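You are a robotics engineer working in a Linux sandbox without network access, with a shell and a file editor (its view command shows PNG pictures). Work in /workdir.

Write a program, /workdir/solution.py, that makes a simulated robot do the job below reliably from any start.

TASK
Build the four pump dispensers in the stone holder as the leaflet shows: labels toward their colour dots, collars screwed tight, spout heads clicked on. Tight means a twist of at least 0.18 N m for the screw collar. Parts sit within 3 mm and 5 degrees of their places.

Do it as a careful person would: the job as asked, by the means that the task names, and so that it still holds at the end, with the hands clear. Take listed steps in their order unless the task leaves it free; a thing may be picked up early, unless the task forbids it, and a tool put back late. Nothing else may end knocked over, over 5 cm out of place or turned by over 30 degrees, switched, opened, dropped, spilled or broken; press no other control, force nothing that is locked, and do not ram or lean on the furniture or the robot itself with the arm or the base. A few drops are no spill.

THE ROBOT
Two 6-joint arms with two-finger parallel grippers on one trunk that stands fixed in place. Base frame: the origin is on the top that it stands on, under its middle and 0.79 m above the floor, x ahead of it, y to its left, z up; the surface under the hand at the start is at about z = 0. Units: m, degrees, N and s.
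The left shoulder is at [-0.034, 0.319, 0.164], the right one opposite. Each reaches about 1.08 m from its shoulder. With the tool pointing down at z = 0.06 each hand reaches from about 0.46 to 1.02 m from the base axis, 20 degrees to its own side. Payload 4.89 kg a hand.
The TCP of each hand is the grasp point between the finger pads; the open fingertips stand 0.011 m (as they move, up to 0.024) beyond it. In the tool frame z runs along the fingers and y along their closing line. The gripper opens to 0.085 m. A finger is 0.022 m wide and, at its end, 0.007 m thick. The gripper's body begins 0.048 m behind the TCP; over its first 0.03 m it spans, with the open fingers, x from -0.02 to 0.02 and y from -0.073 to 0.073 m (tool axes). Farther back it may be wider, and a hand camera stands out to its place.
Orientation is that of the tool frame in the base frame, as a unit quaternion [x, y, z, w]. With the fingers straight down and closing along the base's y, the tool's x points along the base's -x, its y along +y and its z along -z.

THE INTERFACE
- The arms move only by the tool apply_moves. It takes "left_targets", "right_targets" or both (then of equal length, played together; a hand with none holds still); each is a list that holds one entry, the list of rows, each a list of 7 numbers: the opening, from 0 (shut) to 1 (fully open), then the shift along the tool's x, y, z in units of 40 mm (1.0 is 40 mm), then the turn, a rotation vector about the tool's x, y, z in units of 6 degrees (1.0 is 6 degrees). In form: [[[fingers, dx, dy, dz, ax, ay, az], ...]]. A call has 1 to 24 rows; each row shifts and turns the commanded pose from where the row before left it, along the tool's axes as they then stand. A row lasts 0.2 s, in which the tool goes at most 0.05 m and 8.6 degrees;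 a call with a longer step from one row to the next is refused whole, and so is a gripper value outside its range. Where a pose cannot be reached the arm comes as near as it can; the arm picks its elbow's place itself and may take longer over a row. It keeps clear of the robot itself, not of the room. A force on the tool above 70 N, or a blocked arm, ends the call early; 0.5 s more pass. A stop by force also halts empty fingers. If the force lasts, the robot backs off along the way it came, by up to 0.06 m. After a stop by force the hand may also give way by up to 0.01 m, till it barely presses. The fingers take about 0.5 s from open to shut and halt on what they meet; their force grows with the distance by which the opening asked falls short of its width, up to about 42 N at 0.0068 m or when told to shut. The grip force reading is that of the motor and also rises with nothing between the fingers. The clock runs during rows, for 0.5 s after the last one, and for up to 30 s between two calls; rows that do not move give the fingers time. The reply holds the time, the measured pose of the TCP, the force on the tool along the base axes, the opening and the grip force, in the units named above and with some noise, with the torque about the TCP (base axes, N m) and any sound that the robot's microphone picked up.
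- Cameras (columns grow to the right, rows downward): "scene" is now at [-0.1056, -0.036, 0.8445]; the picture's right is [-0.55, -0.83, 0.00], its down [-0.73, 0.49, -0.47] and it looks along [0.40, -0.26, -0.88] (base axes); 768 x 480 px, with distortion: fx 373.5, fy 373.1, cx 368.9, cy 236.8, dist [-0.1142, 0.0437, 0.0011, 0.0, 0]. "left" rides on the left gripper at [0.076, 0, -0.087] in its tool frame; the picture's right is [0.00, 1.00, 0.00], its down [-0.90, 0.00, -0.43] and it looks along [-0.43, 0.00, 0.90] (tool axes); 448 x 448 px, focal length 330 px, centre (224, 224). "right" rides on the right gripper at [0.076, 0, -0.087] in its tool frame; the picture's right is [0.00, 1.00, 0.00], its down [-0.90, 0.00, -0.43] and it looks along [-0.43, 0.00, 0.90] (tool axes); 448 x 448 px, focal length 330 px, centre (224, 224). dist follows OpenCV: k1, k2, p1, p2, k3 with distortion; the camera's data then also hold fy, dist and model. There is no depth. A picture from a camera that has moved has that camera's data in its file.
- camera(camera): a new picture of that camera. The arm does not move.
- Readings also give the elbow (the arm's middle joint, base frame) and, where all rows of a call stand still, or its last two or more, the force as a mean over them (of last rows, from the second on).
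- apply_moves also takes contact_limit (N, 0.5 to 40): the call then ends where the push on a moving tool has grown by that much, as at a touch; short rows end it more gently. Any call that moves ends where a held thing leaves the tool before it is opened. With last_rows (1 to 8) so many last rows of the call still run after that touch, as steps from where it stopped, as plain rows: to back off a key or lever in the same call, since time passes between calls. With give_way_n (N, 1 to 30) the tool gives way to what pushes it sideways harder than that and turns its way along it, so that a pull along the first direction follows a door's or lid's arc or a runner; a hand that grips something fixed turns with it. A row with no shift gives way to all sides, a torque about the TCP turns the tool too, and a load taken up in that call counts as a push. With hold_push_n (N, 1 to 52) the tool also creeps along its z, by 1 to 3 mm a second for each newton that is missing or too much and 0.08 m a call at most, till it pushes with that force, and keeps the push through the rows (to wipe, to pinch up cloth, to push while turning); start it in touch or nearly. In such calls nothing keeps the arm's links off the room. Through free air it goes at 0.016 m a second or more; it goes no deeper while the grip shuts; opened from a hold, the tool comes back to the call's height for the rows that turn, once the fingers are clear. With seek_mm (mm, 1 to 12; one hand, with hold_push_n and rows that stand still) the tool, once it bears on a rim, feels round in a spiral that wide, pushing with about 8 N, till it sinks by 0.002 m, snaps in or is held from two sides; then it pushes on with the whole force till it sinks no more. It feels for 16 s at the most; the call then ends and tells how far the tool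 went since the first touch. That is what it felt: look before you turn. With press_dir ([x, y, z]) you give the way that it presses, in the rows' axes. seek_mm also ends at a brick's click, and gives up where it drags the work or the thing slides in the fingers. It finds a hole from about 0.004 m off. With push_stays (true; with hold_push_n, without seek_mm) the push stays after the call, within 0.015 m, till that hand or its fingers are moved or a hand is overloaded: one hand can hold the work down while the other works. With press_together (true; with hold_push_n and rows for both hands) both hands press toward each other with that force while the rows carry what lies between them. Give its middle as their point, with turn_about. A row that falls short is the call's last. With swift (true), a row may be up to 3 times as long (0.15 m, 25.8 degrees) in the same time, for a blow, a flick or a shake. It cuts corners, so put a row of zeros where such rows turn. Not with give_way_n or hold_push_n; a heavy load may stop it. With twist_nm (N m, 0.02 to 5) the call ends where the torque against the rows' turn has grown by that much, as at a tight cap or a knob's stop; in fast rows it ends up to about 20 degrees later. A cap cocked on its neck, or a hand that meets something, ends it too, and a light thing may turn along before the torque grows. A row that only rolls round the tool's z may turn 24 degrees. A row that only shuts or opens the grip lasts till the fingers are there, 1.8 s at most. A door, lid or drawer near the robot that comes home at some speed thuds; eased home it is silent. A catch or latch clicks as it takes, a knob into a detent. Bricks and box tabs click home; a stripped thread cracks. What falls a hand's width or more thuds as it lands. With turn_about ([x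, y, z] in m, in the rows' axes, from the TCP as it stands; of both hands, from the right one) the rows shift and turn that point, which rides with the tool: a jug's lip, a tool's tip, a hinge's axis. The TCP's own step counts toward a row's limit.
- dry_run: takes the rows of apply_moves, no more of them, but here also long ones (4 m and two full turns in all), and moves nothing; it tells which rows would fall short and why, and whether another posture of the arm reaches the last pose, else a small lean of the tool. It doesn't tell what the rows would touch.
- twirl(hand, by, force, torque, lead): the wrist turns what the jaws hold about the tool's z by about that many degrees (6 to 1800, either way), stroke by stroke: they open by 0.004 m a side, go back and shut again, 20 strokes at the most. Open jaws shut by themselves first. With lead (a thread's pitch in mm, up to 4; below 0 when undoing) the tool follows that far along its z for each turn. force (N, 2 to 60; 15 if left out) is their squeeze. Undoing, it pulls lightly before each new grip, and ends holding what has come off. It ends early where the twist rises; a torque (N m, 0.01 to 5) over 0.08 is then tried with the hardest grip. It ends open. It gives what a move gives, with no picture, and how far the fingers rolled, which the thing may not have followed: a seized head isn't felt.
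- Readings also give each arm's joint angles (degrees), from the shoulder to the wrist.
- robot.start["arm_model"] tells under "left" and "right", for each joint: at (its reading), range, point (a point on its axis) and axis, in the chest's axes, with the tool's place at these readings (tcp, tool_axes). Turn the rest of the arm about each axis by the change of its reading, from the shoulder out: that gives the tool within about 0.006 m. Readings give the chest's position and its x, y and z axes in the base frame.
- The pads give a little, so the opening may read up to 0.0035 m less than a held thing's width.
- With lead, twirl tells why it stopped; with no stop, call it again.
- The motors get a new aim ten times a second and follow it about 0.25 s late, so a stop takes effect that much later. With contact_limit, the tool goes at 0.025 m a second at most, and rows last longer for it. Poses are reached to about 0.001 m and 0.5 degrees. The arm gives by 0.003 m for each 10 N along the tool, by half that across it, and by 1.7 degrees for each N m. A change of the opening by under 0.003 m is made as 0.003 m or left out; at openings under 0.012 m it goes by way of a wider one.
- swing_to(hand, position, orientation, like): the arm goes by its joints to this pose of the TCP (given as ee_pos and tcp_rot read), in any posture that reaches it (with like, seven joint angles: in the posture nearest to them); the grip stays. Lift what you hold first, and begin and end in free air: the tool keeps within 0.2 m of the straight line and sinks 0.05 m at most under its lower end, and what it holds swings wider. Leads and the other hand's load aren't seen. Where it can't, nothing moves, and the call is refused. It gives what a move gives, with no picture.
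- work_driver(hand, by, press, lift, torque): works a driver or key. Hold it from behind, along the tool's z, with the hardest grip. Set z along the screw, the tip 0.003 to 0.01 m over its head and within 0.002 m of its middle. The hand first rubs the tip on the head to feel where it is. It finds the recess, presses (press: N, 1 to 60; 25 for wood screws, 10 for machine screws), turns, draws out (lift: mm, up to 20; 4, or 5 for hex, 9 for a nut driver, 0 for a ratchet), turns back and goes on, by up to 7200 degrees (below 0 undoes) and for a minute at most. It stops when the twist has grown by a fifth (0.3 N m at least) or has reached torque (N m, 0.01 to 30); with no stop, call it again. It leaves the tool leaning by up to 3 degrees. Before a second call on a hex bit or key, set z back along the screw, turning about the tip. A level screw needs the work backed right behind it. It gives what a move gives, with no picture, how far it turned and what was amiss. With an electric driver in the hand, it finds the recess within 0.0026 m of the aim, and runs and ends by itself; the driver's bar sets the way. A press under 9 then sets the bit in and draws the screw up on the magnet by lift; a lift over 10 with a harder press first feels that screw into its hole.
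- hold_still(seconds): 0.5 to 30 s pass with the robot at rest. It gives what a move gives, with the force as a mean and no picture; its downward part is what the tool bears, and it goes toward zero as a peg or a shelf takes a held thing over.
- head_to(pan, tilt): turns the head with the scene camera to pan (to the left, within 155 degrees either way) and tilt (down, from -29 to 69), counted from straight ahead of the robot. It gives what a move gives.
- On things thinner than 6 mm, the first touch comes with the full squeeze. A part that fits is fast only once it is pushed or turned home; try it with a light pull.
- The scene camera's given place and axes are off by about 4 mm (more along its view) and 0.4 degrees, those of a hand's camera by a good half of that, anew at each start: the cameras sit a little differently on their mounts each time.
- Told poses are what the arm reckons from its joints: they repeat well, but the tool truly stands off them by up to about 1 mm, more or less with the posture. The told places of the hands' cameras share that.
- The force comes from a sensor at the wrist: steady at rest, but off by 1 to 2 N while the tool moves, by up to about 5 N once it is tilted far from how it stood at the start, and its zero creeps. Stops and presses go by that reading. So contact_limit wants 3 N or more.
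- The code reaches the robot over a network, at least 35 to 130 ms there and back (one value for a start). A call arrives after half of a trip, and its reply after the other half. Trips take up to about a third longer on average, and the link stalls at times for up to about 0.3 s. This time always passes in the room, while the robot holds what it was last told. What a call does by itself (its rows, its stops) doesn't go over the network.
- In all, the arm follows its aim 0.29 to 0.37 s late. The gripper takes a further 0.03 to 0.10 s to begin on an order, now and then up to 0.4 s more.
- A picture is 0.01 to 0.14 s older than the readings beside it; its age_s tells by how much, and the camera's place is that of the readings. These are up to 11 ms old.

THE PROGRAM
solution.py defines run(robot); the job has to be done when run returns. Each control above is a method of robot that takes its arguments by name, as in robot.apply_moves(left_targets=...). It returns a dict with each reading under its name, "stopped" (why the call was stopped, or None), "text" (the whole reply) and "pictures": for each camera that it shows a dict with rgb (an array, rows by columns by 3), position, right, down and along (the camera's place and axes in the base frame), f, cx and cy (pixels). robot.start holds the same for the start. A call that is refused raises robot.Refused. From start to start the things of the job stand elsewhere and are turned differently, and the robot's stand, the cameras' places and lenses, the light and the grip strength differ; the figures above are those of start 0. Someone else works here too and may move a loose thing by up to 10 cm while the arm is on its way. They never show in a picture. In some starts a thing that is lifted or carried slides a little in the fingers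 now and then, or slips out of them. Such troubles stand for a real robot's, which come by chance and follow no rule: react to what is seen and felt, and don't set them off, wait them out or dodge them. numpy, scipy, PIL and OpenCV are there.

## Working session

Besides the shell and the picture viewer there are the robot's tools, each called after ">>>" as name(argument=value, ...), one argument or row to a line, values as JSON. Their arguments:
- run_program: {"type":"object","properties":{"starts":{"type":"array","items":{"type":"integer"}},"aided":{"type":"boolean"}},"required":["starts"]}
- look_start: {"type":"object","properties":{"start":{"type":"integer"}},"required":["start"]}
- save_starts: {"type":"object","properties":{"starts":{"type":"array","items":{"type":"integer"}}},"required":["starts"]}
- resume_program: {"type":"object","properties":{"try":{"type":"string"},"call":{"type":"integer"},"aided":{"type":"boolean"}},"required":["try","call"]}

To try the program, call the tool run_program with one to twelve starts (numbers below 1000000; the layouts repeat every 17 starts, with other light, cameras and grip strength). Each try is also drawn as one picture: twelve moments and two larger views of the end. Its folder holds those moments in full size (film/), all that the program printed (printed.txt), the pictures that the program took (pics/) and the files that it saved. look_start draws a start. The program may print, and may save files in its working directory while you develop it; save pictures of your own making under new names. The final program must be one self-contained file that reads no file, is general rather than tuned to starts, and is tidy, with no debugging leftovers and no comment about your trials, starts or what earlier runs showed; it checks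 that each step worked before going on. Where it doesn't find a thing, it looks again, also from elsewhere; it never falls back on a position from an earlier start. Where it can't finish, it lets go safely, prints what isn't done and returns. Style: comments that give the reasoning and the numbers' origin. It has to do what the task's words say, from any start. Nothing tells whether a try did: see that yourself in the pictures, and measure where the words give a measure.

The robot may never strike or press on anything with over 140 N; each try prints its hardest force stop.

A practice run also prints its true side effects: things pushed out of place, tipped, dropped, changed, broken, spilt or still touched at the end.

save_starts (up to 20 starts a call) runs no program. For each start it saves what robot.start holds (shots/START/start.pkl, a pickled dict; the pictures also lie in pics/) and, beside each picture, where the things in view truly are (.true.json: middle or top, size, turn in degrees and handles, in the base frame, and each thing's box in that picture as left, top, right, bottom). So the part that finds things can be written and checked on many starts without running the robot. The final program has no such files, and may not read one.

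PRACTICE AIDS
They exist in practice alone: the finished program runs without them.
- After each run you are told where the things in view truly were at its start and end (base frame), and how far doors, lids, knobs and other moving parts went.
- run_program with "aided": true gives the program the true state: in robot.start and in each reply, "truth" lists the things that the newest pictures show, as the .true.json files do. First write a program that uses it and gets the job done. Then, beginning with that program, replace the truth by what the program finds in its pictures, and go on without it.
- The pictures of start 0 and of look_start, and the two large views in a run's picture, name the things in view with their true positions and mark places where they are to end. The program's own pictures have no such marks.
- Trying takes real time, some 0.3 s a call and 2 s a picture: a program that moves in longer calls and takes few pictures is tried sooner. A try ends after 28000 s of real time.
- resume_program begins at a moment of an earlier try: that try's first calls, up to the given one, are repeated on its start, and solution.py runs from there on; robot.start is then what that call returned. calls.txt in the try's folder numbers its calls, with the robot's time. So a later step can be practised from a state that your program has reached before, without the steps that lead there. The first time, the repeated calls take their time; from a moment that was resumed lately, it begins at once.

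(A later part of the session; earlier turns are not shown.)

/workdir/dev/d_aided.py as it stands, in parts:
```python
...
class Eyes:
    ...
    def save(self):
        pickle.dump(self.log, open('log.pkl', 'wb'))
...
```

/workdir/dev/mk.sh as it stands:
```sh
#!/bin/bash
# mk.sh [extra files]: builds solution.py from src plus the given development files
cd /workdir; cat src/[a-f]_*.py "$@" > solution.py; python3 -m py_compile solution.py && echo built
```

View /workdir/tmp/s.png

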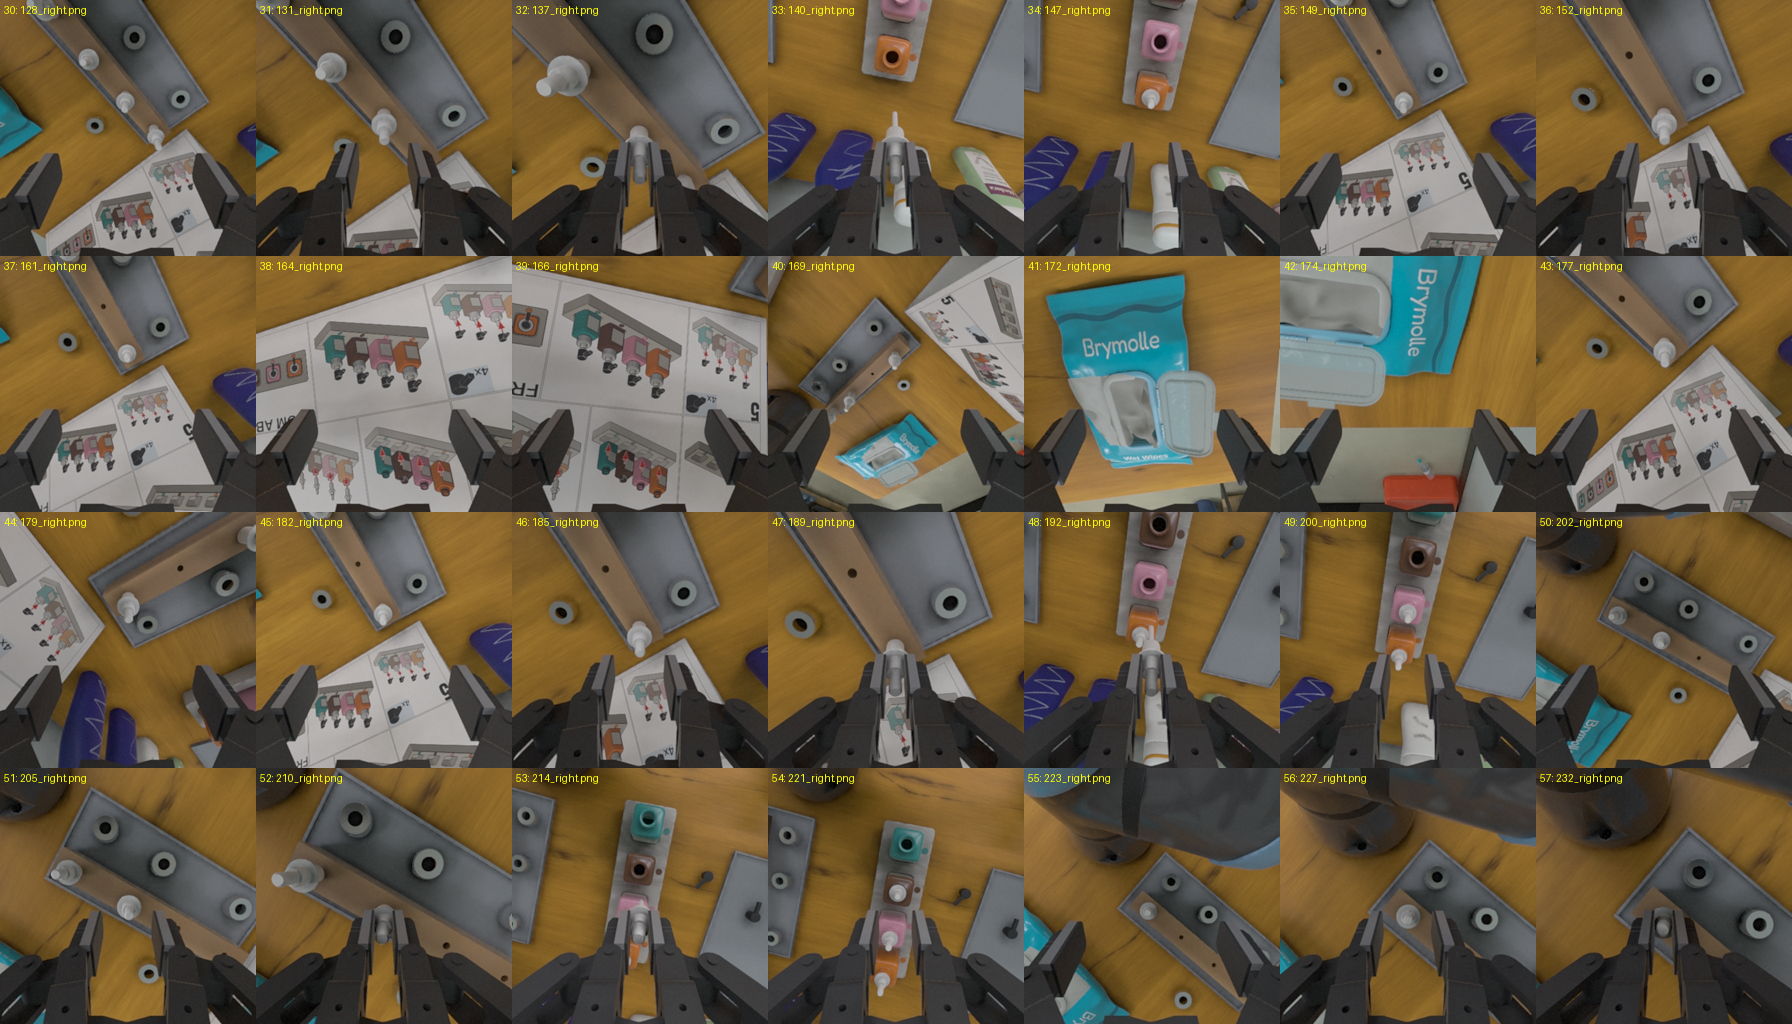

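View /workdir/tmp/s2.png

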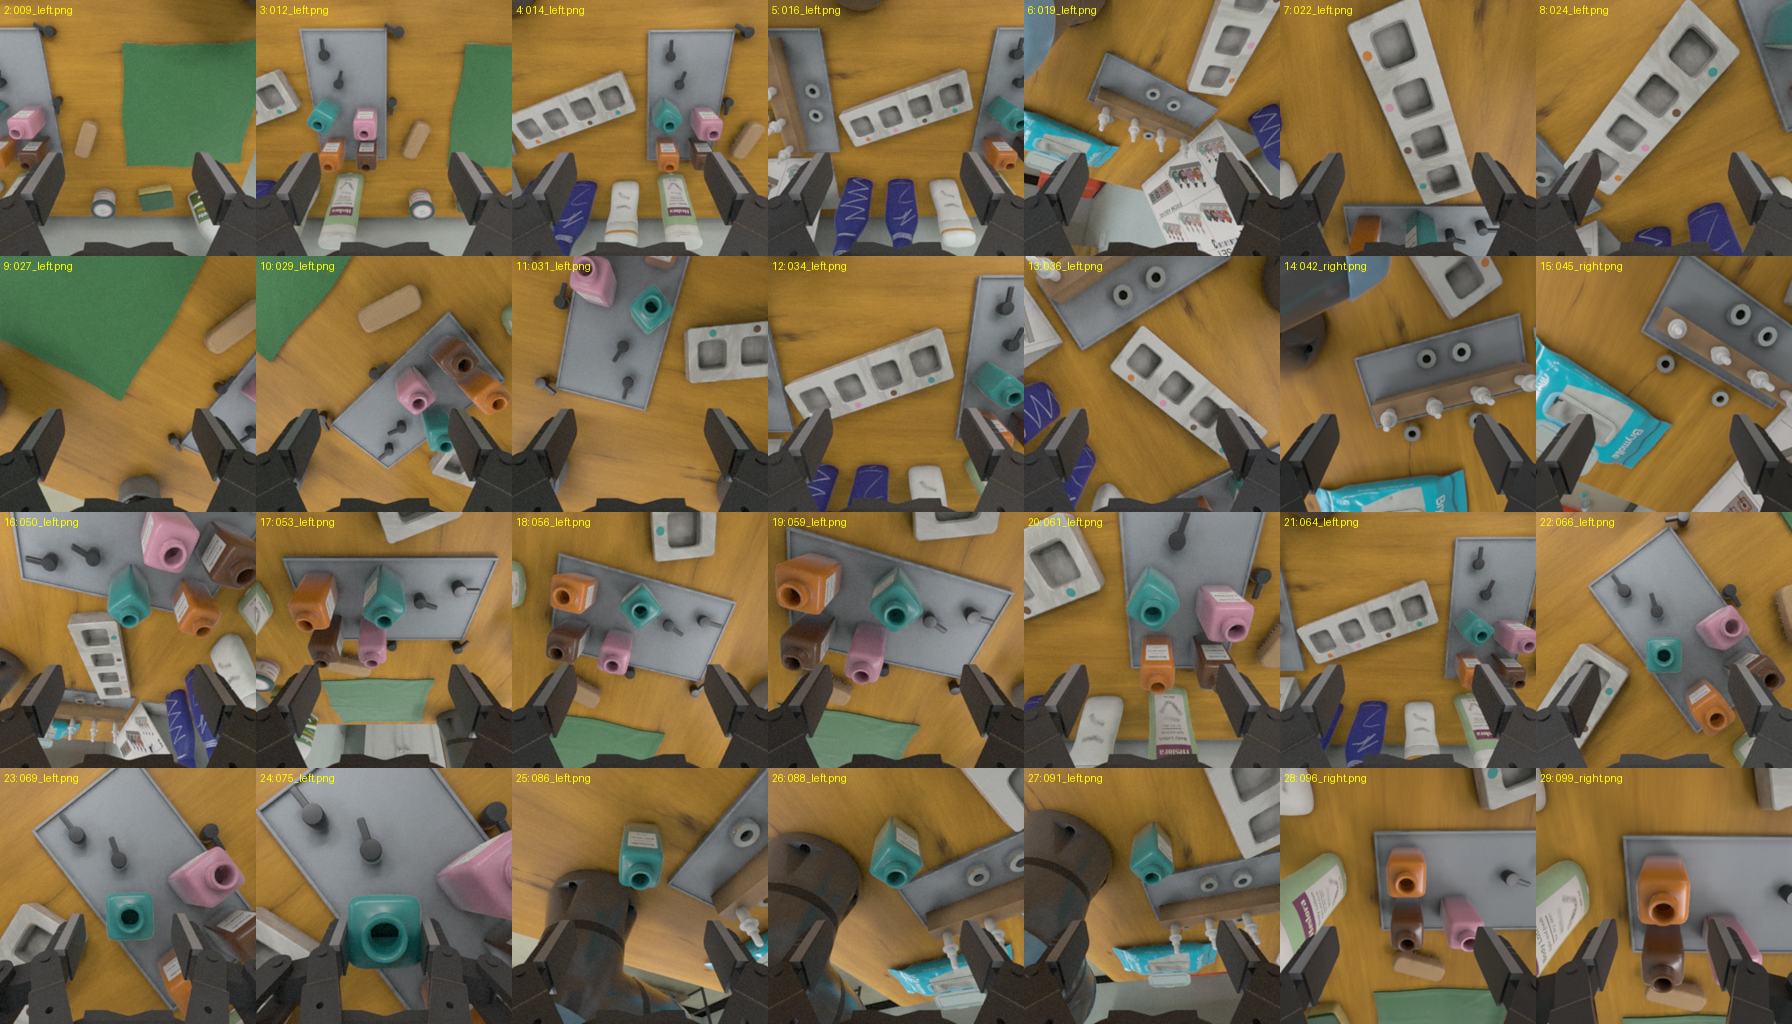

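>>> run_program(
  starts=[136,138],
)

```text
start 136: the program ran to its end; ended at 1205 s after 399 calls; force stops 0; side effects: none; picture: runs/045_start136/film.png
truly, at the start (base frame, m): stone holder middle [0.336, -0.215, 0.016], turned -12.0 degrees; square bottle middle [0.43, -0.005, 0.053], turned -88.0 degrees; square bottle middle [0.35, 0.07, 0.053], turned -88.0 degrees; square bottle middle [0.427, 0.073, 0.053], turned -88.0 degrees; square bottle middle [0.316, -0.009, 0.053], turned -108.0 degrees; dip tube pump middle [0.404, -0.493, 0.06], turned -90.0 degrees; screw collar middle [0.242, -0.429, 0.015], turned -5.0 degrees; spout head middle [0.291, 0.115, 0.01], turned -21.0 degrees; spout head middle [0.209, -0.102, 0.01], turned -140.0 degrees; spout head middle [0.197, 0.066, 0.016], turned 157.0 degrees; screw collar middle [0.404, -0.435, 0.015], turned -90.0 degrees; spout head middle [0.248, -0.002, 0.016], turned -122.0 degrees; flip lid middle [0.535, 0.002, 0.179], turned to -0.0 degrees (shut 0.0, open 150.0); bottle cap middle [0.561, -0.124, 0.15], turned -87.0 degrees; lotion bottle middle [0.535, 0.002, 0.087], turned -90.0 degrees; bottle cap middle [0.559, -0.243, 0.185], turned -88.0 degrees
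truly, at the end (base frame, m): stone holder middle [0.336, -0.215, 0.016], turned -12.0 degrees; square bottle middle [0.237, -0.192, 0.057], turned -14.0 degrees; square bottle middle [0.303, -0.207, 0.057], turned -14.0 degrees; square bottle middle [0.37, -0.223, 0.057], turned -12.0 degrees; square bottle middle [0.437, -0.236, 0.057], turned -12.0 degrees; dip tube pump middle [0.236, -0.193, 0.084], turned -20.0 degrees; dip tube pump middle [0.303, -0.207, 0.084], turned -16.0 degrees; dip tube pump middle [0.436, -0.236, 0.084], turned -22.0 degrees; screw collar middle [0.37, -0.223, 0.099], turned -109.0 degrees; spout head middle [0.434, -0.245, 0.133], turned -12.0 degrees; screw collar middle [0.237, -0.192, 0.099], turned 30.0 degrees; spout head middle [0.234, -0.203, 0.133], turned -12.0 degrees; screw collar middle [0.303, -0.207, 0.099], turned 136.0 degrees; spout head middle [0.367, -0.232, 0.133], turned -12.0 degrees; screw collar middle [0.437, -0.236, 0.099], turned -3.0 degrees; spout head middle [0.301, -0.217, 0.133], turned -12.0 degrees
truly, parts that move: flip lid turns from 0 (shut) to 150 (open) degrees: -0 at the start, -0 to -0 on the way, -0 at the end; spray bottle trigger turns from 0 (shut) to 20 (open) degrees: -0 at the start, -0 to -0 on the way, -0 at the end
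0.1  0.6 -0.9] w 20.0
      #346 t1102 apply_moves ['heard: snap']
    feel #346 t1102 True off [0.4 0.1 7.1] f [ 0.   0.6 -0.3] w 20.0
    measure pic[82] head moved [0.3 0.3 0. ] -0 sc 0.79
PICK #349 t1105 right head [255.8  -7.4   7.3] y-123 heading 147 lean 0 cost 3 -> 1 head [ 302.5 -207.   122.5] y-12 cpu 124 real 2808
    measure pic[83] head moved [ 0.2 -0.4 -1.3] 1 sc 0.86
    feel #352 t1117 False off [-0.6  0.5 -0.5] f [0.  0.5 0.4] w 36.1
    measure pic[83, 84] head moved [0.2 0.3 0. ] 0 sc 0.87
    feel #355 t1121 False off [-0.2 -0.2  0.4] f [0.2 0.3 0.5] w 36.1
    feel #357 t1124 False off [ 0.6  0.8 -0.5] f [-0.1  0.4  0.5] w 36.1
    in_hand pic85 moved [-0.3  0.2 -0.1] turn [0.2 0.5 2.1] sc 0.79
    in_hand pic86 moved [ 0.  -0.3  0.1] turn [0.1 0.7 0.2] sc 0.79
    measure pic[86] pump moved [ 0.  -0.1  0. ] 0 sc 0.90
    feel #364 t1138 False off [-0.3  0.   0.5] f [-0.1  0.6  0.6] w 20.0
    in_hand pic87 moved [-0.  -0.1  0.1] turn [0.  0.  0.1] sc 0.78
    feel #367 t1141 False off [ 0.5 -0.5 -0.5] f [-0.1  0.6  0.4] w 20.0
    feel #369 t1144 True off [ 0.2  0.4 14.7] f [-0.4  0.4 -0.3] w 20.0
      #370 t1146 apply_moves ['heard: snap']
    feel #370 t1146 False off [0.1 0.3 7.5] f [-1.9 -1.3 16.6] w 20.0
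    measure pic[88] head moved [ 0.4 -0.1  0. ] -0 sc 0.74
PICK #373 t1149 right head [ 215.7 -109.6    0.2] y-140 heading 130 lean 0 cost 3 -> 0 head [ 236.1 -192.5  122.5] y-12 cpu 134 real 2954
    measure pic[89] head moved [-0.9 -0.3 -0.2] 1 sc 0.86
    feel #376 t1163 False off [-0.4 -0.1 -0.4] f [0.3 0.8 0.8] w 36.1
    measure pic[89, 90] head moved [-0.  -0.3  0. ] -1 sc 0.85
    feel #379 t1168 False off [-0.   0.1  0.3] f [0.  0.7 0.2] w 36.1
    feel #380 t1170 False off [-0.   0.2 -0.7] f [-0.1  0.6  0.5] w 36.1
    in_hand pic91 moved [-0.2  0.3 -0.2] turn [ 0.3  1.6 -0.9] sc 0.77
    in_hand pic92 moved [ 0.  -0.  -0.3] turn [0.  0.6 0.5] sc 0.81
    measure pic[92] pump moved [-1.  -0.4  0. ] 0 sc 0.94
    feel #387 t1184 False off [-0.2  0.2  0.3] f [0.4 0.3 0.3] w 20.0
    in_hand pic93 moved [ 0.  0. -0.] turn [ 0.1 -0.1  0. ] sc 0.81
    feel #390 t1187 False off [ 0.1 -0.2  0.4] f [0.1 0.2 0.2] w 20.0
    feel #392 t1190 True off [ 0.   0.2 16.3] f [ 0.1  0.5 -0.4] w 20.0
      #393 t1192 apply_moves ['heard: snap']
    feel #393 t1192 True off [ 0.3 -0.3  7.7] f [-0.4  0.3  0.9] w 20.0
    measure pic[94] head moved [ 0.1 -0.1  0. ] -0 sc 0.78
All four dispensers are built.
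END #399 t1204 cpu 142 real 3097

start 138: the program ran to its end; ended at 1138 s after 403 calls; force stops 0; side effects: none; picture: runs/045_start138/film.png
truly, at the start (base frame, m): stone holder middle [0.275, -0.221, 0.016], turned -175.0 degrees; square bottle middle [0.42, -0.021, 0.053], turned -90.0 degrees; square bottle middle [0.282, 0.123, 0.047], turned -180.0 degrees; square bottle middle [0.42, 0.057, 0.053], turned -90.0 degrees; square bottle middle [0.343, -0.021, 0.053], turned -90.0 degrees; dip tube pump middle [0.206, -0.493, 0.06], turned -90.0 degrees; dip tube pump middle [0.272, -0.493, 0.06], turned -90.0 degrees; dip tube pump middle [0.338, -0.493, 0.06], turned -90.0 degrees; dip tube pump middle [0.404, -0.493, 0.06], turned -90.0 degrees; screw collar middle [0.206, -0.435, 0.015], turned -90.0 degrees; spout head middle [0.2, 0.108, 0.01], turned -45.0 degrees; screw collar middle [0.289, -0.436, 0.015], turned -164.0 degrees; spout head middle [0.262, 0.004, 0.016], turned -88.0 degrees; screw collar middle [0.352, -0.574, 0.009], turned -79.0 degrees; spout head middle [0.177, 0.032, 0.016], turned -73.0 degrees; screw collar middle [0.404, -0.435, 0.015], turned -90.0 degrees
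truly, at the end (base frame, m): stone holder middle [0.275, -0.221, 0.016], turned -175.0 degrees; square bottle middle [0.376, -0.213, 0.057], turned -176.0 degrees; square bottle middle [0.308, -0.219, 0.057], turned -177.0 degrees; square bottle middle [0.241, -0.225, 0.057], turned -175.0 degrees; square bottle middle [0.173, -0.23, 0.057], turned -175.0 degrees; dip tube pump middle [0.173, -0.23, 0.084], turned -21.0 degrees; dip tube pump middle [0.24, -0.224, 0.084], turned -17.0 degrees; screw collar middle [0.173, -0.23, 0.099], turned 153.0 degrees; spout head middle [0.239, -0.214, 0.133], turned -175.0 degrees; screw collar middle [0.241, -0.225, 0.099], turned 162.0 degrees; spout head middle [0.375, -0.203, 0.133], turned -175.0 degrees; screw collar middle [0.376, -0.213, 0.099], turned -174.0 degrees; spout head middle [0.307, -0.208, 0.133], turned -175.0 degrees; screw collar middle [0.308, -0.219, 0.099], turned 168.0 degrees; spout head middle [0.172, -0.22, 0.133], turned -175.0 degrees; spray bottle middle [0.6, 0.5, 0.135], turned -75.0 degrees
1 t1040 apply_moves ['heard: snap']
    feel #351 t1040 True off [ 0.2 -0.2  8.3] f [-1.8  0.2  1.9] w 20.0
    measure pic[84] head moved [-0.1 -0.9  0. ] 0 sc 0.73
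PICK #354 t1042 left head [208.  114.2   1. ] y-45 heading 225 lean 0 cost 2 -> 2 head [ 240.8 -223.9  122.5] y-175 cpu 135 real 2695
    measure pic[85] head moved [-0.1  1.1 -1. ] 1 sc 0.86
    feel #357 t1056 False off [-0.  -0.2 -1. ] f [-0.8 -0.2  0.6] w 36.4
    measure pic[85, 86] head moved [ 0.2 -0.2  0. ] 1 sc 0.79
    feel #360 t1060 False off [-0.1  0.2  0.8] f [-1.5  0.1  1.1] w 36.4
    feel #362 t1063 True off [0.9 0.2 5.2] f [-0.4 -0.4  1. ] w 36.4
    in_hand pic87 moved [-0.1 -0.  -0.1] turn [-0.3  1.1  0.4] sc 0.73
    in_hand pic88 moved [ 0.2  0.1 -0.3] turn [-0.2  0.2 -0.3] sc 0.82
    measure pic[88] pump moved [-0.5 -0.4  0. ] 0 sc 0.87
    feel #370 t1078 False off [-0.2 -0.2  0.4] f [-0.9  0.4  0.7] w 20.0
    in_hand pic89 moved [ 0.  -0.1 -0. ] turn [-0.1 -0.2 -0.1] sc 0.82
    feel #373 t1081 False off [ 0.9  0.4 -0.9] f [-1.   0.2  0.4] w 20.0
    feel #375 t1084 True off [ 0.1 -0.3 16.3] f [-0.7 -0.1 -0.5] w 20.0
      #376 t1085 apply_moves ['heard: snap']
    feel #376 t1085 True off [0.3 0.4 8.6] f [-0.8  0.2  1.5] w 20.0
    measure pic[90] head moved [0.7 0.1 0. ] -0 sc 0.75
PICK #379 t1088 left head [ 223.8 -101.7    1.1] y61 heading 331 lean 0 cost 5 -> 3 head [ 173.1 -230.   122.5] y-175 cpu 143 real 2831
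    measure pic[91] head moved [-1.   0.6 -1.1] -0 sc 0.89
    feel #382 t1101 False off [-0.6 -0.8 -0.1] f [-1.8 -0.3 -0.1] w 36.4
    measure pic[91, 92] head moved [ 0.4 -0.  -0. ] 0 sc 0.87
    feel #385 t1106 False off [ 0.1 -0.3  0.1] f [-0.9 -0.3  0.5] w 36.4
    feel #386 t1107 False off [-0.5  0.2 -0.1] f [-0.7  0.1  0.3] w 36.4
    in_hand pic93 moved [-0.1  0.   0. ] turn [ 0.3 -0.5  0.2] sc 0.84
    in_hand pic94 moved [-0.1  0.3  0.1] turn [ 0.3  0.9 -0.5] sc 0.77
    measure pic[94] pump moved [-0.3  0.4  0. ] 0 sc 0.90
    feel #393 t1121 False off [-0.1 -0.   0.1] f [-0.8 -0.4  0.5] w 20.0
    in_hand pic95 moved [-0.1  0.1  0.1] turn [ 0.2  0.2 -0.2] sc 0.77
    feel #395 t1122 False off [-0.1  0.2  0.2] f [-1.1  0.1 -0.2] w 20.0
    feel #396 t1124 True off [-0.   0.4 16.7] f [-0.5 -0.2 -0.6] w 20.0
      #397 t1126 apply_moves ['heard: snap']
    feel #397 t1126 False off [ 0.4 -1.   8.4] f [-1.2  1.8 15.7] w 20.0
    measure pic[96] head moved [ 0.1 -0.1  0. ] -0 sc 0.77
All four dispensers are built.
END #403 t1138 cpu 152 real 2962
```

```bash
cd /workdir && dev/mk.sh && md5sum solution.py tmp/solution_08d26.py && wc -l solution.py && awk 'length>120' solution.py | wc -l && uptime && ps aux --sort=-%cpu | head -8 && df -h /workdir | tail -1
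```

```text
built
08d26a4c684cdbb917ff3745d5bb12df  solution.py
08d26a4c684cdbb917ff3745d5bb12df  tmp/solution_08d26.py
2134 solution.py
0
 12:08:13 up 21:01,  0 users,  load average: 0.13, 0.11, 0.09
USER       PID %CPU %MEM    VSZ   RSS TTY      STAT START   TIME COMMAND
root        43  0.8  0.0      0     0 ?        SN   Dec25  10:59 [khugepaged]
root         1  0.2  0.3  64076 13040 ?        S<Ll Dec25   2:44 /process_api --firecracker-init --addr 0.0.0.0:2024 --max-ws-buffer-size 32768 --block-local-connections --log-vsock-port 5002 --control-vsock-port 5001 --listen-vsock-port 2024 --tcp-readiness-only --auth-required
root     13868  0.2  0.0      0     0 ?        I    12:04   0:00 [kdamond.0]
root     12787  0.0  0.0      0     0 ?        I    09:24   0:03 [kworker/0:1-virtio_vsock]
root     13550  0.0  0.0      0     0 ?        I    10:25   0:01 [kworker/1:2-events]
/dev/vda        252G  8.0G   74G  10% /
```

>>> run_program(
  starts=[142,144],
)

```text
start 142: the program ran to its end; ended at 1140 s after 402 calls; force stops 0; side effects: none; picture: runs/046_start142/film.png
truly, at the start (base frame, m): stone holder middle [0.274, -0.235, 0.016], turned -92.0 degrees; square bottle middle [0.425, -0.031, 0.053], turned -136.0 degrees; square bottle middle [0.343, 0.057, 0.053], turned -90.0 degrees; square bottle middle [0.42, 0.057, 0.053], turned -90.0 degrees; square bottle middle [0.343, -0.021, 0.053], turned -90.0 degrees; dip tube pump middle [0.404, -0.493, 0.06], turned -90.0 degrees; spout head middle [0.282, 0.105, 0.01], turned 21.0 degrees; spout head middle [0.182, -0.146, 0.01], turned -86.0 degrees; screw collar middle [0.411, -0.567, 0.009], turned -79.0 degrees; spout head middle [0.167, 0.109, 0.01], turned 21.0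 degrees; screw collar middle [0.403, -0.448, 0.015], turned -130.0 degrees; spout head middle [0.185, -0.055, 0.016], turned -37.0 degrees; flip lid middle [0.535, 0.002, 0.179], turned to -0.0 degrees (shut 0.0, open 150.0); bottle cap middle [0.561, -0.124, 0.15], turned -87.0 degrees; lotion bottle middle [0.535, 0.002, 0.087], turned -90.0 degrees; bottle cap middle [0.559, -0.243, 0.185], turned -88.0 degrees
truly, at the end (base frame, m): stone holder middle [0.274, -0.235, 0.016], turned -92.0 degrees; square bottle middle [0.278, -0.133, 0.057], turned -92.0 degrees; square bottle middle [0.276, -0.201, 0.057], turned -92.0 degrees; square bottle middle [0.273, -0.269, 0.057], turned -91.0 degrees; square bottle middle [0.27, -0.337, 0.057], turned -92.0 degrees; dip tube pump middle [0.27, -0.337, 0.084], turned -54.0 degrees; dip tube pump middle [0.273, -0.27, 0.084], turned -25.0 degrees; dip tube pump middle [0.278, -0.133, 0.084], turned -20.0 degrees; dip tube pump middle [0.275, -0.2, 0.084], turned -43.0 degrees; screw collar middle [0.27, -0.337, 0.099], turned 140.0 degrees; spout head middle [0.263, -0.269, 0.133], turned -93.0 degrees; screw collar middle [0.273, -0.269, 0.099], turned -56.0 degrees; spout head middle [0.26, -0.337, 0.132], turned -93.0 degrees; screw collar middle [0.278, -0.133, 0.099], turned -22.0 degrees; spout head middle [0.265, -0.2, 0.133], turned -92.0 degrees; screw collar middle [0.276, -0.201, 0.099], turned -42.0 degrees
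truly, parts that move: flip lid turns from 0 (shut) to 150 (open) degrees: -0 at the start, -0 to -0 on the way, -0 at the end; spray bottle trigger turns from 0 (shut) to 20 (open) degrees: -0 at the start, -0 to -0 on the way, -0 at the end
All four dispensers are built.

start 144: the program ran to its end; ended at 1110 s after 400 calls; force stops 0; side effects: none; picture: runs/046_start144/film.png
truly, at the start (base frame, m): stone holder middle [0.333, -0.136, 0.016], turned -62.0 degrees; square bottle middle [0.416, 0.093, 0.053], turned -88.0 degrees; square bottle middle [0.337, 0.168, 0.053], turned -88.0 degrees; square bottle middle [0.414, 0.171, 0.053], turned -88.0 degrees; square bottle middle [0.339, 0.09, 0.053], turned -88.0 degrees; dip tube pump middle [0.339, -0.391, 0.06], turned -88.0 degrees; dip tube pump middle [0.405, -0.389, 0.06], turned -88.0 degrees; spout head middle [0.266, 0.14, 0.016], turned 95.0 degrees; screw collar middle [0.296, -0.349, 0.015], turned 102.0 degrees; spout head middle [0.188, 0.037, 0.01], turned -167.0 degrees; screw collar middle [0.338, -0.484, 0.009], turned -95.0 degrees; spout head middle [0.178, 0.138, 0.016], turned -20.0 degrees; screw collar middle [0.392, -0.482, 0.009], turned -140.0 degrees; spout head middle [0.196, -0.19, 0.01], turned 154.0 degrees; bottle cap middle [0.559, -0.143, 0.185], turned -88.0 degrees; bottle cap middle [0.561, -0.024, 0.15], turned -87.0 degrees
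truly, at the end (base frame, m): stone holder middle [0.333, -0.136, 0.016], turned -62.0 degrees; square bottle middle [0.286, -0.046, 0.057], turned -61.0 degrees; square bottle middle [0.317, -0.106, 0.057], turned -65.0 degrees; square bottle middle [0.348, -0.167, 0.057], turned -62.0 degrees; square bottle middle [0.38, -0.227, 0.057], turned -63.0 degrees; dip tube pump middle [0.379, -0.226, 0.084], turned -80.0 degrees; dip tube pump middle [0.349, -0.166, 0.084], turned 7.0 degrees; screw collar middle [0.38, -0.227, 0.099], turned -165.0 degrees; spout head middle [0.34, -0.171, 0.133], turned -62.0 degrees; screw collar middle [0.348, -0.167, 0.099], turned 128.0 degrees; spout head middle [0.276, -0.051, 0.133], turned -63.0 degrees; screw collar middle [0.317, -0.106, 0.099], turned -41.0 degrees; spout head middle [0.371, -0.231, 0.133], turned -63.0 degrees; screw collar middle [0.286, -0.046, 0.099], turned -81.0 degrees; spout head middle [0.308, -0.11, 0.133], turned -62.0 degrees; flip lid middle [0.535, 0.102, 0.179], turned to -0.0 degrees (shut 0.0, open 150.0)
truly, parts that move: flip lid turns from 0 (shut) to 150 (open) degrees: -0 at the start, -0 to -0 on the way, -0 at the end
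All four dispensers are built.
```

```bash
cd /workdir && ls runs | tail -4
```

```text
045_start136
045_start138
046_start142
046_start144
```

```bash
cd /workdir && export OMP_NUM_THREADS=1 OPENBLAS_NUM_THREADS=1 && cat runs/046_start142/printed.txt | tail -5; echo ---; cat runs/046_start144/printed.txt | tail -5; python3 dev/fronts.py tmp/end.png 046_start142 046_start144; cat dev/notable.sh
```

```text
All four dispensers are built.
---
All four dispensers are built.
#!/bin/bash
# notable.sh run : only lines that are out of the ordinary
grep -v "changed by as much\|^    feel.*False\|^    read\|heard: snap\|strokes: [0-9]'\]$\|rose to the torque\|^    screw\|gauge rise -\?0\." /workdir/runs/$1/printed.txt | cut -c1-${2:-160} \
| grep -v "measure.*moved \[ *-\?[0-2]\.[0-9]* *-\?[0-2]\.[0-9]* *-\?[0-3]\.[0-9]* *\].*sc \(0.[6789]\|1.0\).*\(ERR \[ *-\?[01]\.. *-\?[01]\.. *-\?[01]\.. *\]\( -\?[0-2]\)\?\( truetilt 1\)\?\|no truth)\|[0-9]\)$" \
| grep -v "in_hand.*moved \[ *-\?[01]\.[0-9]* *-\?[01]\.[0-9]* *-\?0\.[0-9]* *\] turn \[ *-\?[01]\.[0-9]* *-\?[01]\.[0-9]* *-\?[012]\.[0-9]* *\] sc 0.[6789].\( ERR \[ *-\?[01]\.. *-\?[01]\.. *-\?[01]\.. *\]\( -\?[0-2]\)\?\( truetilt 1\)\?\| (no truth)\)\?$" \
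| grep -v "^    feel.*True off \[ *-\?[01]\.. *-\?[01]\.. *\([5678]\|15\|16\)\.. *\]"
```

View /workdir/runs/046_start142/film.png

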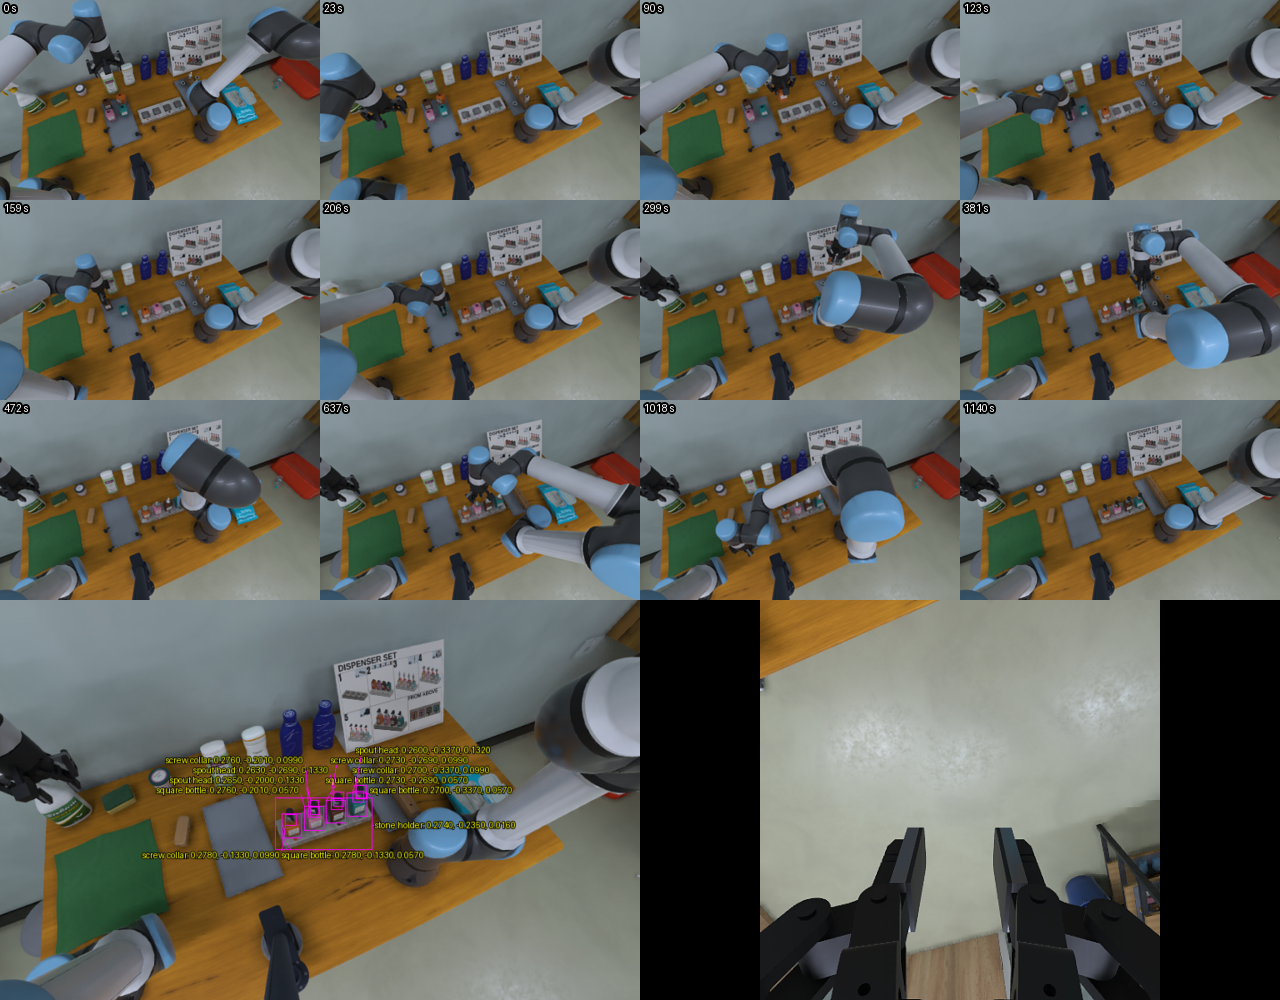

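View /workdir/runs/046_start144/film.png

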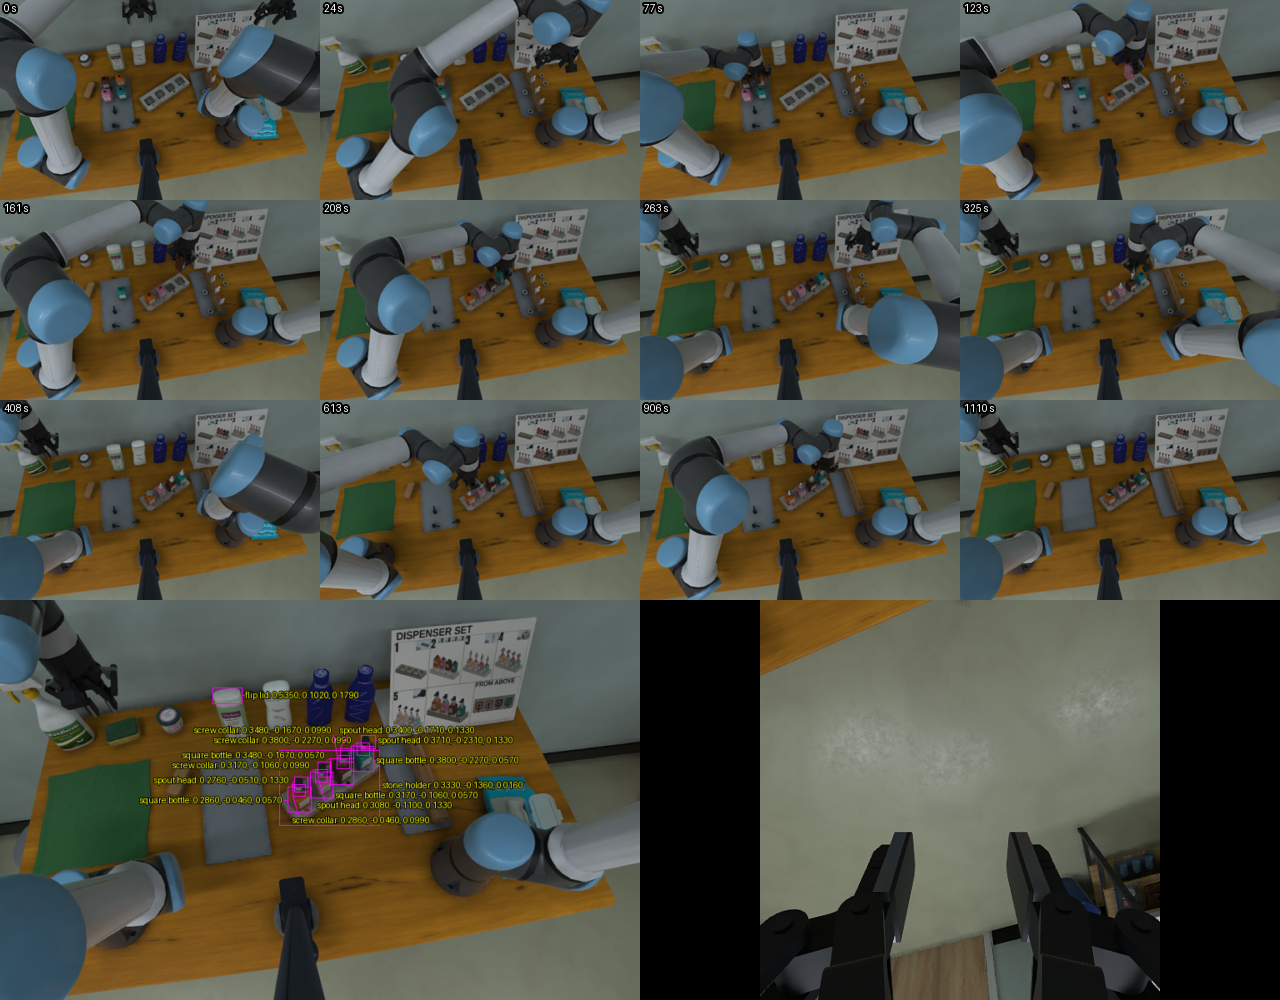

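View /workdir/tmp/end.png

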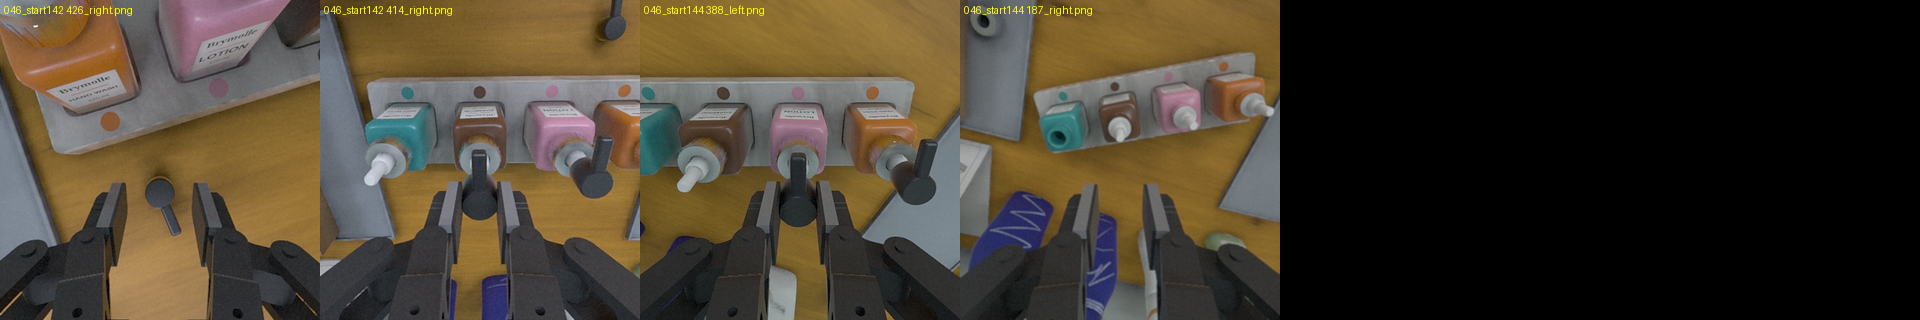

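```bash
cd /workdir && ls runs/046_start142/pics | grep png | tail -14; ls runs/046_start142; tail -30 runs/046_start142/calls.txt | cut -c1-220; cat dev/fronts.py; cat dev/sheet.py
```

```text
389_right.png
396_right.png
398_right.png
401_right.png
406_right.png
410_right.png
414_right.png
421_right.png
423_right.png
426_right.png
431_right.png
434_right.png
438_right.png
445_right.png
calls.txt
film
film.png
pics
printed.txt
solution.py
373 1088.7 s apply_moves
374 1088.9 s camera
375 1095.7 s apply_moves
376 1095.8 s camera
377 1101.5 s apply_moves
378 1102.7 s apply_moves
379 1102.8 s camera
380 1105.6 s apply_moves
381 1106.7 s apply_moves
382 1108.7 s apply_moves
383 1109.9 s apply_moves
384 1110.0 s camera
385 1112.6 s apply_moves
386 1115.5 s apply_moves
387 1115.6 s camera
388 1117.4 s apply_moves
389 1119.2 s apply_moves
390 1120.4 s apply_moves
391 1120.5 s camera
392 1122.1 s apply_moves
393 1123.3 s apply_moves
394 1124.7 s apply_moves
395 1126.7 s apply_moves
396 1127.8 s apply_moves
397 1129.2 s apply_moves
398 1129.3 s camera
399 1131.6 s apply_moves
400 1132.8 s apply_moves
401 1138.5 s apply_moves
402 1139.7 s apply_moves
"""fronts.py out run... : for each run the two hand pictures, after the bottles are in, that look most squarely at the holder's front"""
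import sys, glob, json, re, numpy as np
from PIL import Image, ImageDraw
H={0:(.336,-.215,-12),1:(.297,-.257,177),2:(.275,-.221,-175),3:(.29,-.13,-90),4:(.327,-.336,110),5:(.285,-.174,-8),6:(.274,-.235,-92),7:(.299,-.296,178),8:(.333,-.136,-62),9:(.317,-.255,-8),10:(.254,-.209,179),11:(.295,-.231,-94),12:(.272,-.199,-3),13:(.304,-.186,-153),14:(.248,-.248,14),15:(.332,-.159,7),16:(.297,-.242,-17)}
out, runs = sys.argv[1], sys.argv[2:]
W=320; N=6
sheet = Image.new('RGB', (W*N, W*((len(runs)+2)//3)))
for r, run in enumerate(runs):
    x,y,yaw=H[int(run.split('start')[1])%17]; a=np.radians(yaw); ex=np.array([np.cos(a),np.sin(a),0]); front=np.array([np.sin(a),-np.cos(a),0])
    files = sorted(glob.glob(f'/workdir/runs/{run}/pics/*.png'), key=lambda f:int(re.findall(r'(\d+)_',f.split('/')[-1])[0]))
    files = [f for f in files if 'scene' not in f][32:]
    for k,side in enumerate((-1,1)):
        def sc(f):
            d=json.load(open(f[:-3]+'json')); s=[]
            for px in (0.034,0.102):
                v=np.array([x,y,0.057])+side*px*ex+0.022*front-d['position']; u,w=[d['f']*(v@d[n])/(v@d['along']) for n in('right','down')]
                s.append(-(v@front)/np.linalg.norm(v) if abs(u)<205 and -205<w<40 and v@d['along']>0 else -1)
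            return sum(s)
        f=max(files,key=sc)
        im = Image.open(f).convert('RGB').resize((W,W),Image.LANCZOS).point(lambda v: 255*(v/255)**0.7); ImageDraw.Draw(im).text((4,4), run+' '+f.split('/')[-1], fill=(255,255,0))
        sheet.paste(im, ((r%3*2+k)*W, r//3*W))
sheet.save(out)
"""sheet.py out run first count : contact sheet of the program's pictures"""
import sys, glob, re
from PIL import Image, ImageDraw
out, run, a, n = sys.argv[1], sys.argv[2], int(sys.argv[3]), int(sys.argv[4])
files = sorted(glob.glob(f'/workdir/runs/{run}/pics/*.png'), key=lambda f:int(re.findall(r'(\d+)_',f.split('/')[-1])[0]))
files = [f for f in files if 'scene' not in f][a:a+n]
W=256; N=7
sheet = Image.new('RGB', (W*N, W*((len(files)+N-1)//N)))
for k, f in enumerate(files):
    im = Image.open(f).convert('RGB').resize((W,W)).point(lambda v: 255*(v/255)**0.7); ImageDraw.Draw(im).text((4,4), f'{a+k}: '+f.split('/')[-1], fill=(255,255,0))
    sheet.paste(im, (k%N*W, k//N*W))
sheet.save(out)
```

```bash
cd /workdir && ls runs/046_start142/film && python3 - <<'E'
from PIL import Image, ImageDraw
import glob
fs=['406_right','410_right','421_right','431_right','434_right','438_right','445_right']
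s=Image.new('RGB',(448*4,448*2))
for k,f in enumerate(fs):
    im=Image.open(f'runs/046_start142/pics/{f}.png').convert('RGB').point(lambda v:255*(v/255)**0.7); ImageDraw.Draw(im).text((4,4),f,fill=(255,255,0)); s.paste(im,(k%4*448,k//4*448))
last=sorted(glob.glob('runs/046_start142/film/*.png'))
print(last)
im=Image.open([f for f in last if '11' in f.split('/')[-1]][-1] if any('11' in f.split('/')[-1] for f in last) else last[-1]).convert('RGB'); print(im.size)
w,h=im.size
c=im.crop((int(w*.41),int(h*.41),int(w*.61),int(h*.41)+int(w*.2))).resize((448,448),Image.LANCZOS).point(lambda v:255*(v/255)**0.7)
s.paste(c,(3*448,448)); s.save('tmp/s.png')
E
```

```text
00_0s.png
01_23s.png
02_90s.png
03_123s.png
04_159s.png
05_206s.png
06_299s.png
07_381s.png
08_472s.png
09_637s.png
10_1018s.png
11_1140s.png
['runs/046_start142/film/00_0s.png', 'runs/046_start142/film/01_23s.png', 'runs/046_start142/film/02_90s.png', 'runs/046_start142/film/03_123s.png', 'runs/046_start142/film/04_159s.png', 'runs/046_start142/film/05_206s.png', 'runs/046_start142/film/06_299s.png', 'runs/046_start142/film/07_381s.png', 'runs/046_start142/film/08_472s.png', 'runs/046_start142/film/09_637s.png', 'runs/046_start142/film/10_1018s.png', 'runs/046_start142/film/11_1140s.png']
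(640, 400)
```

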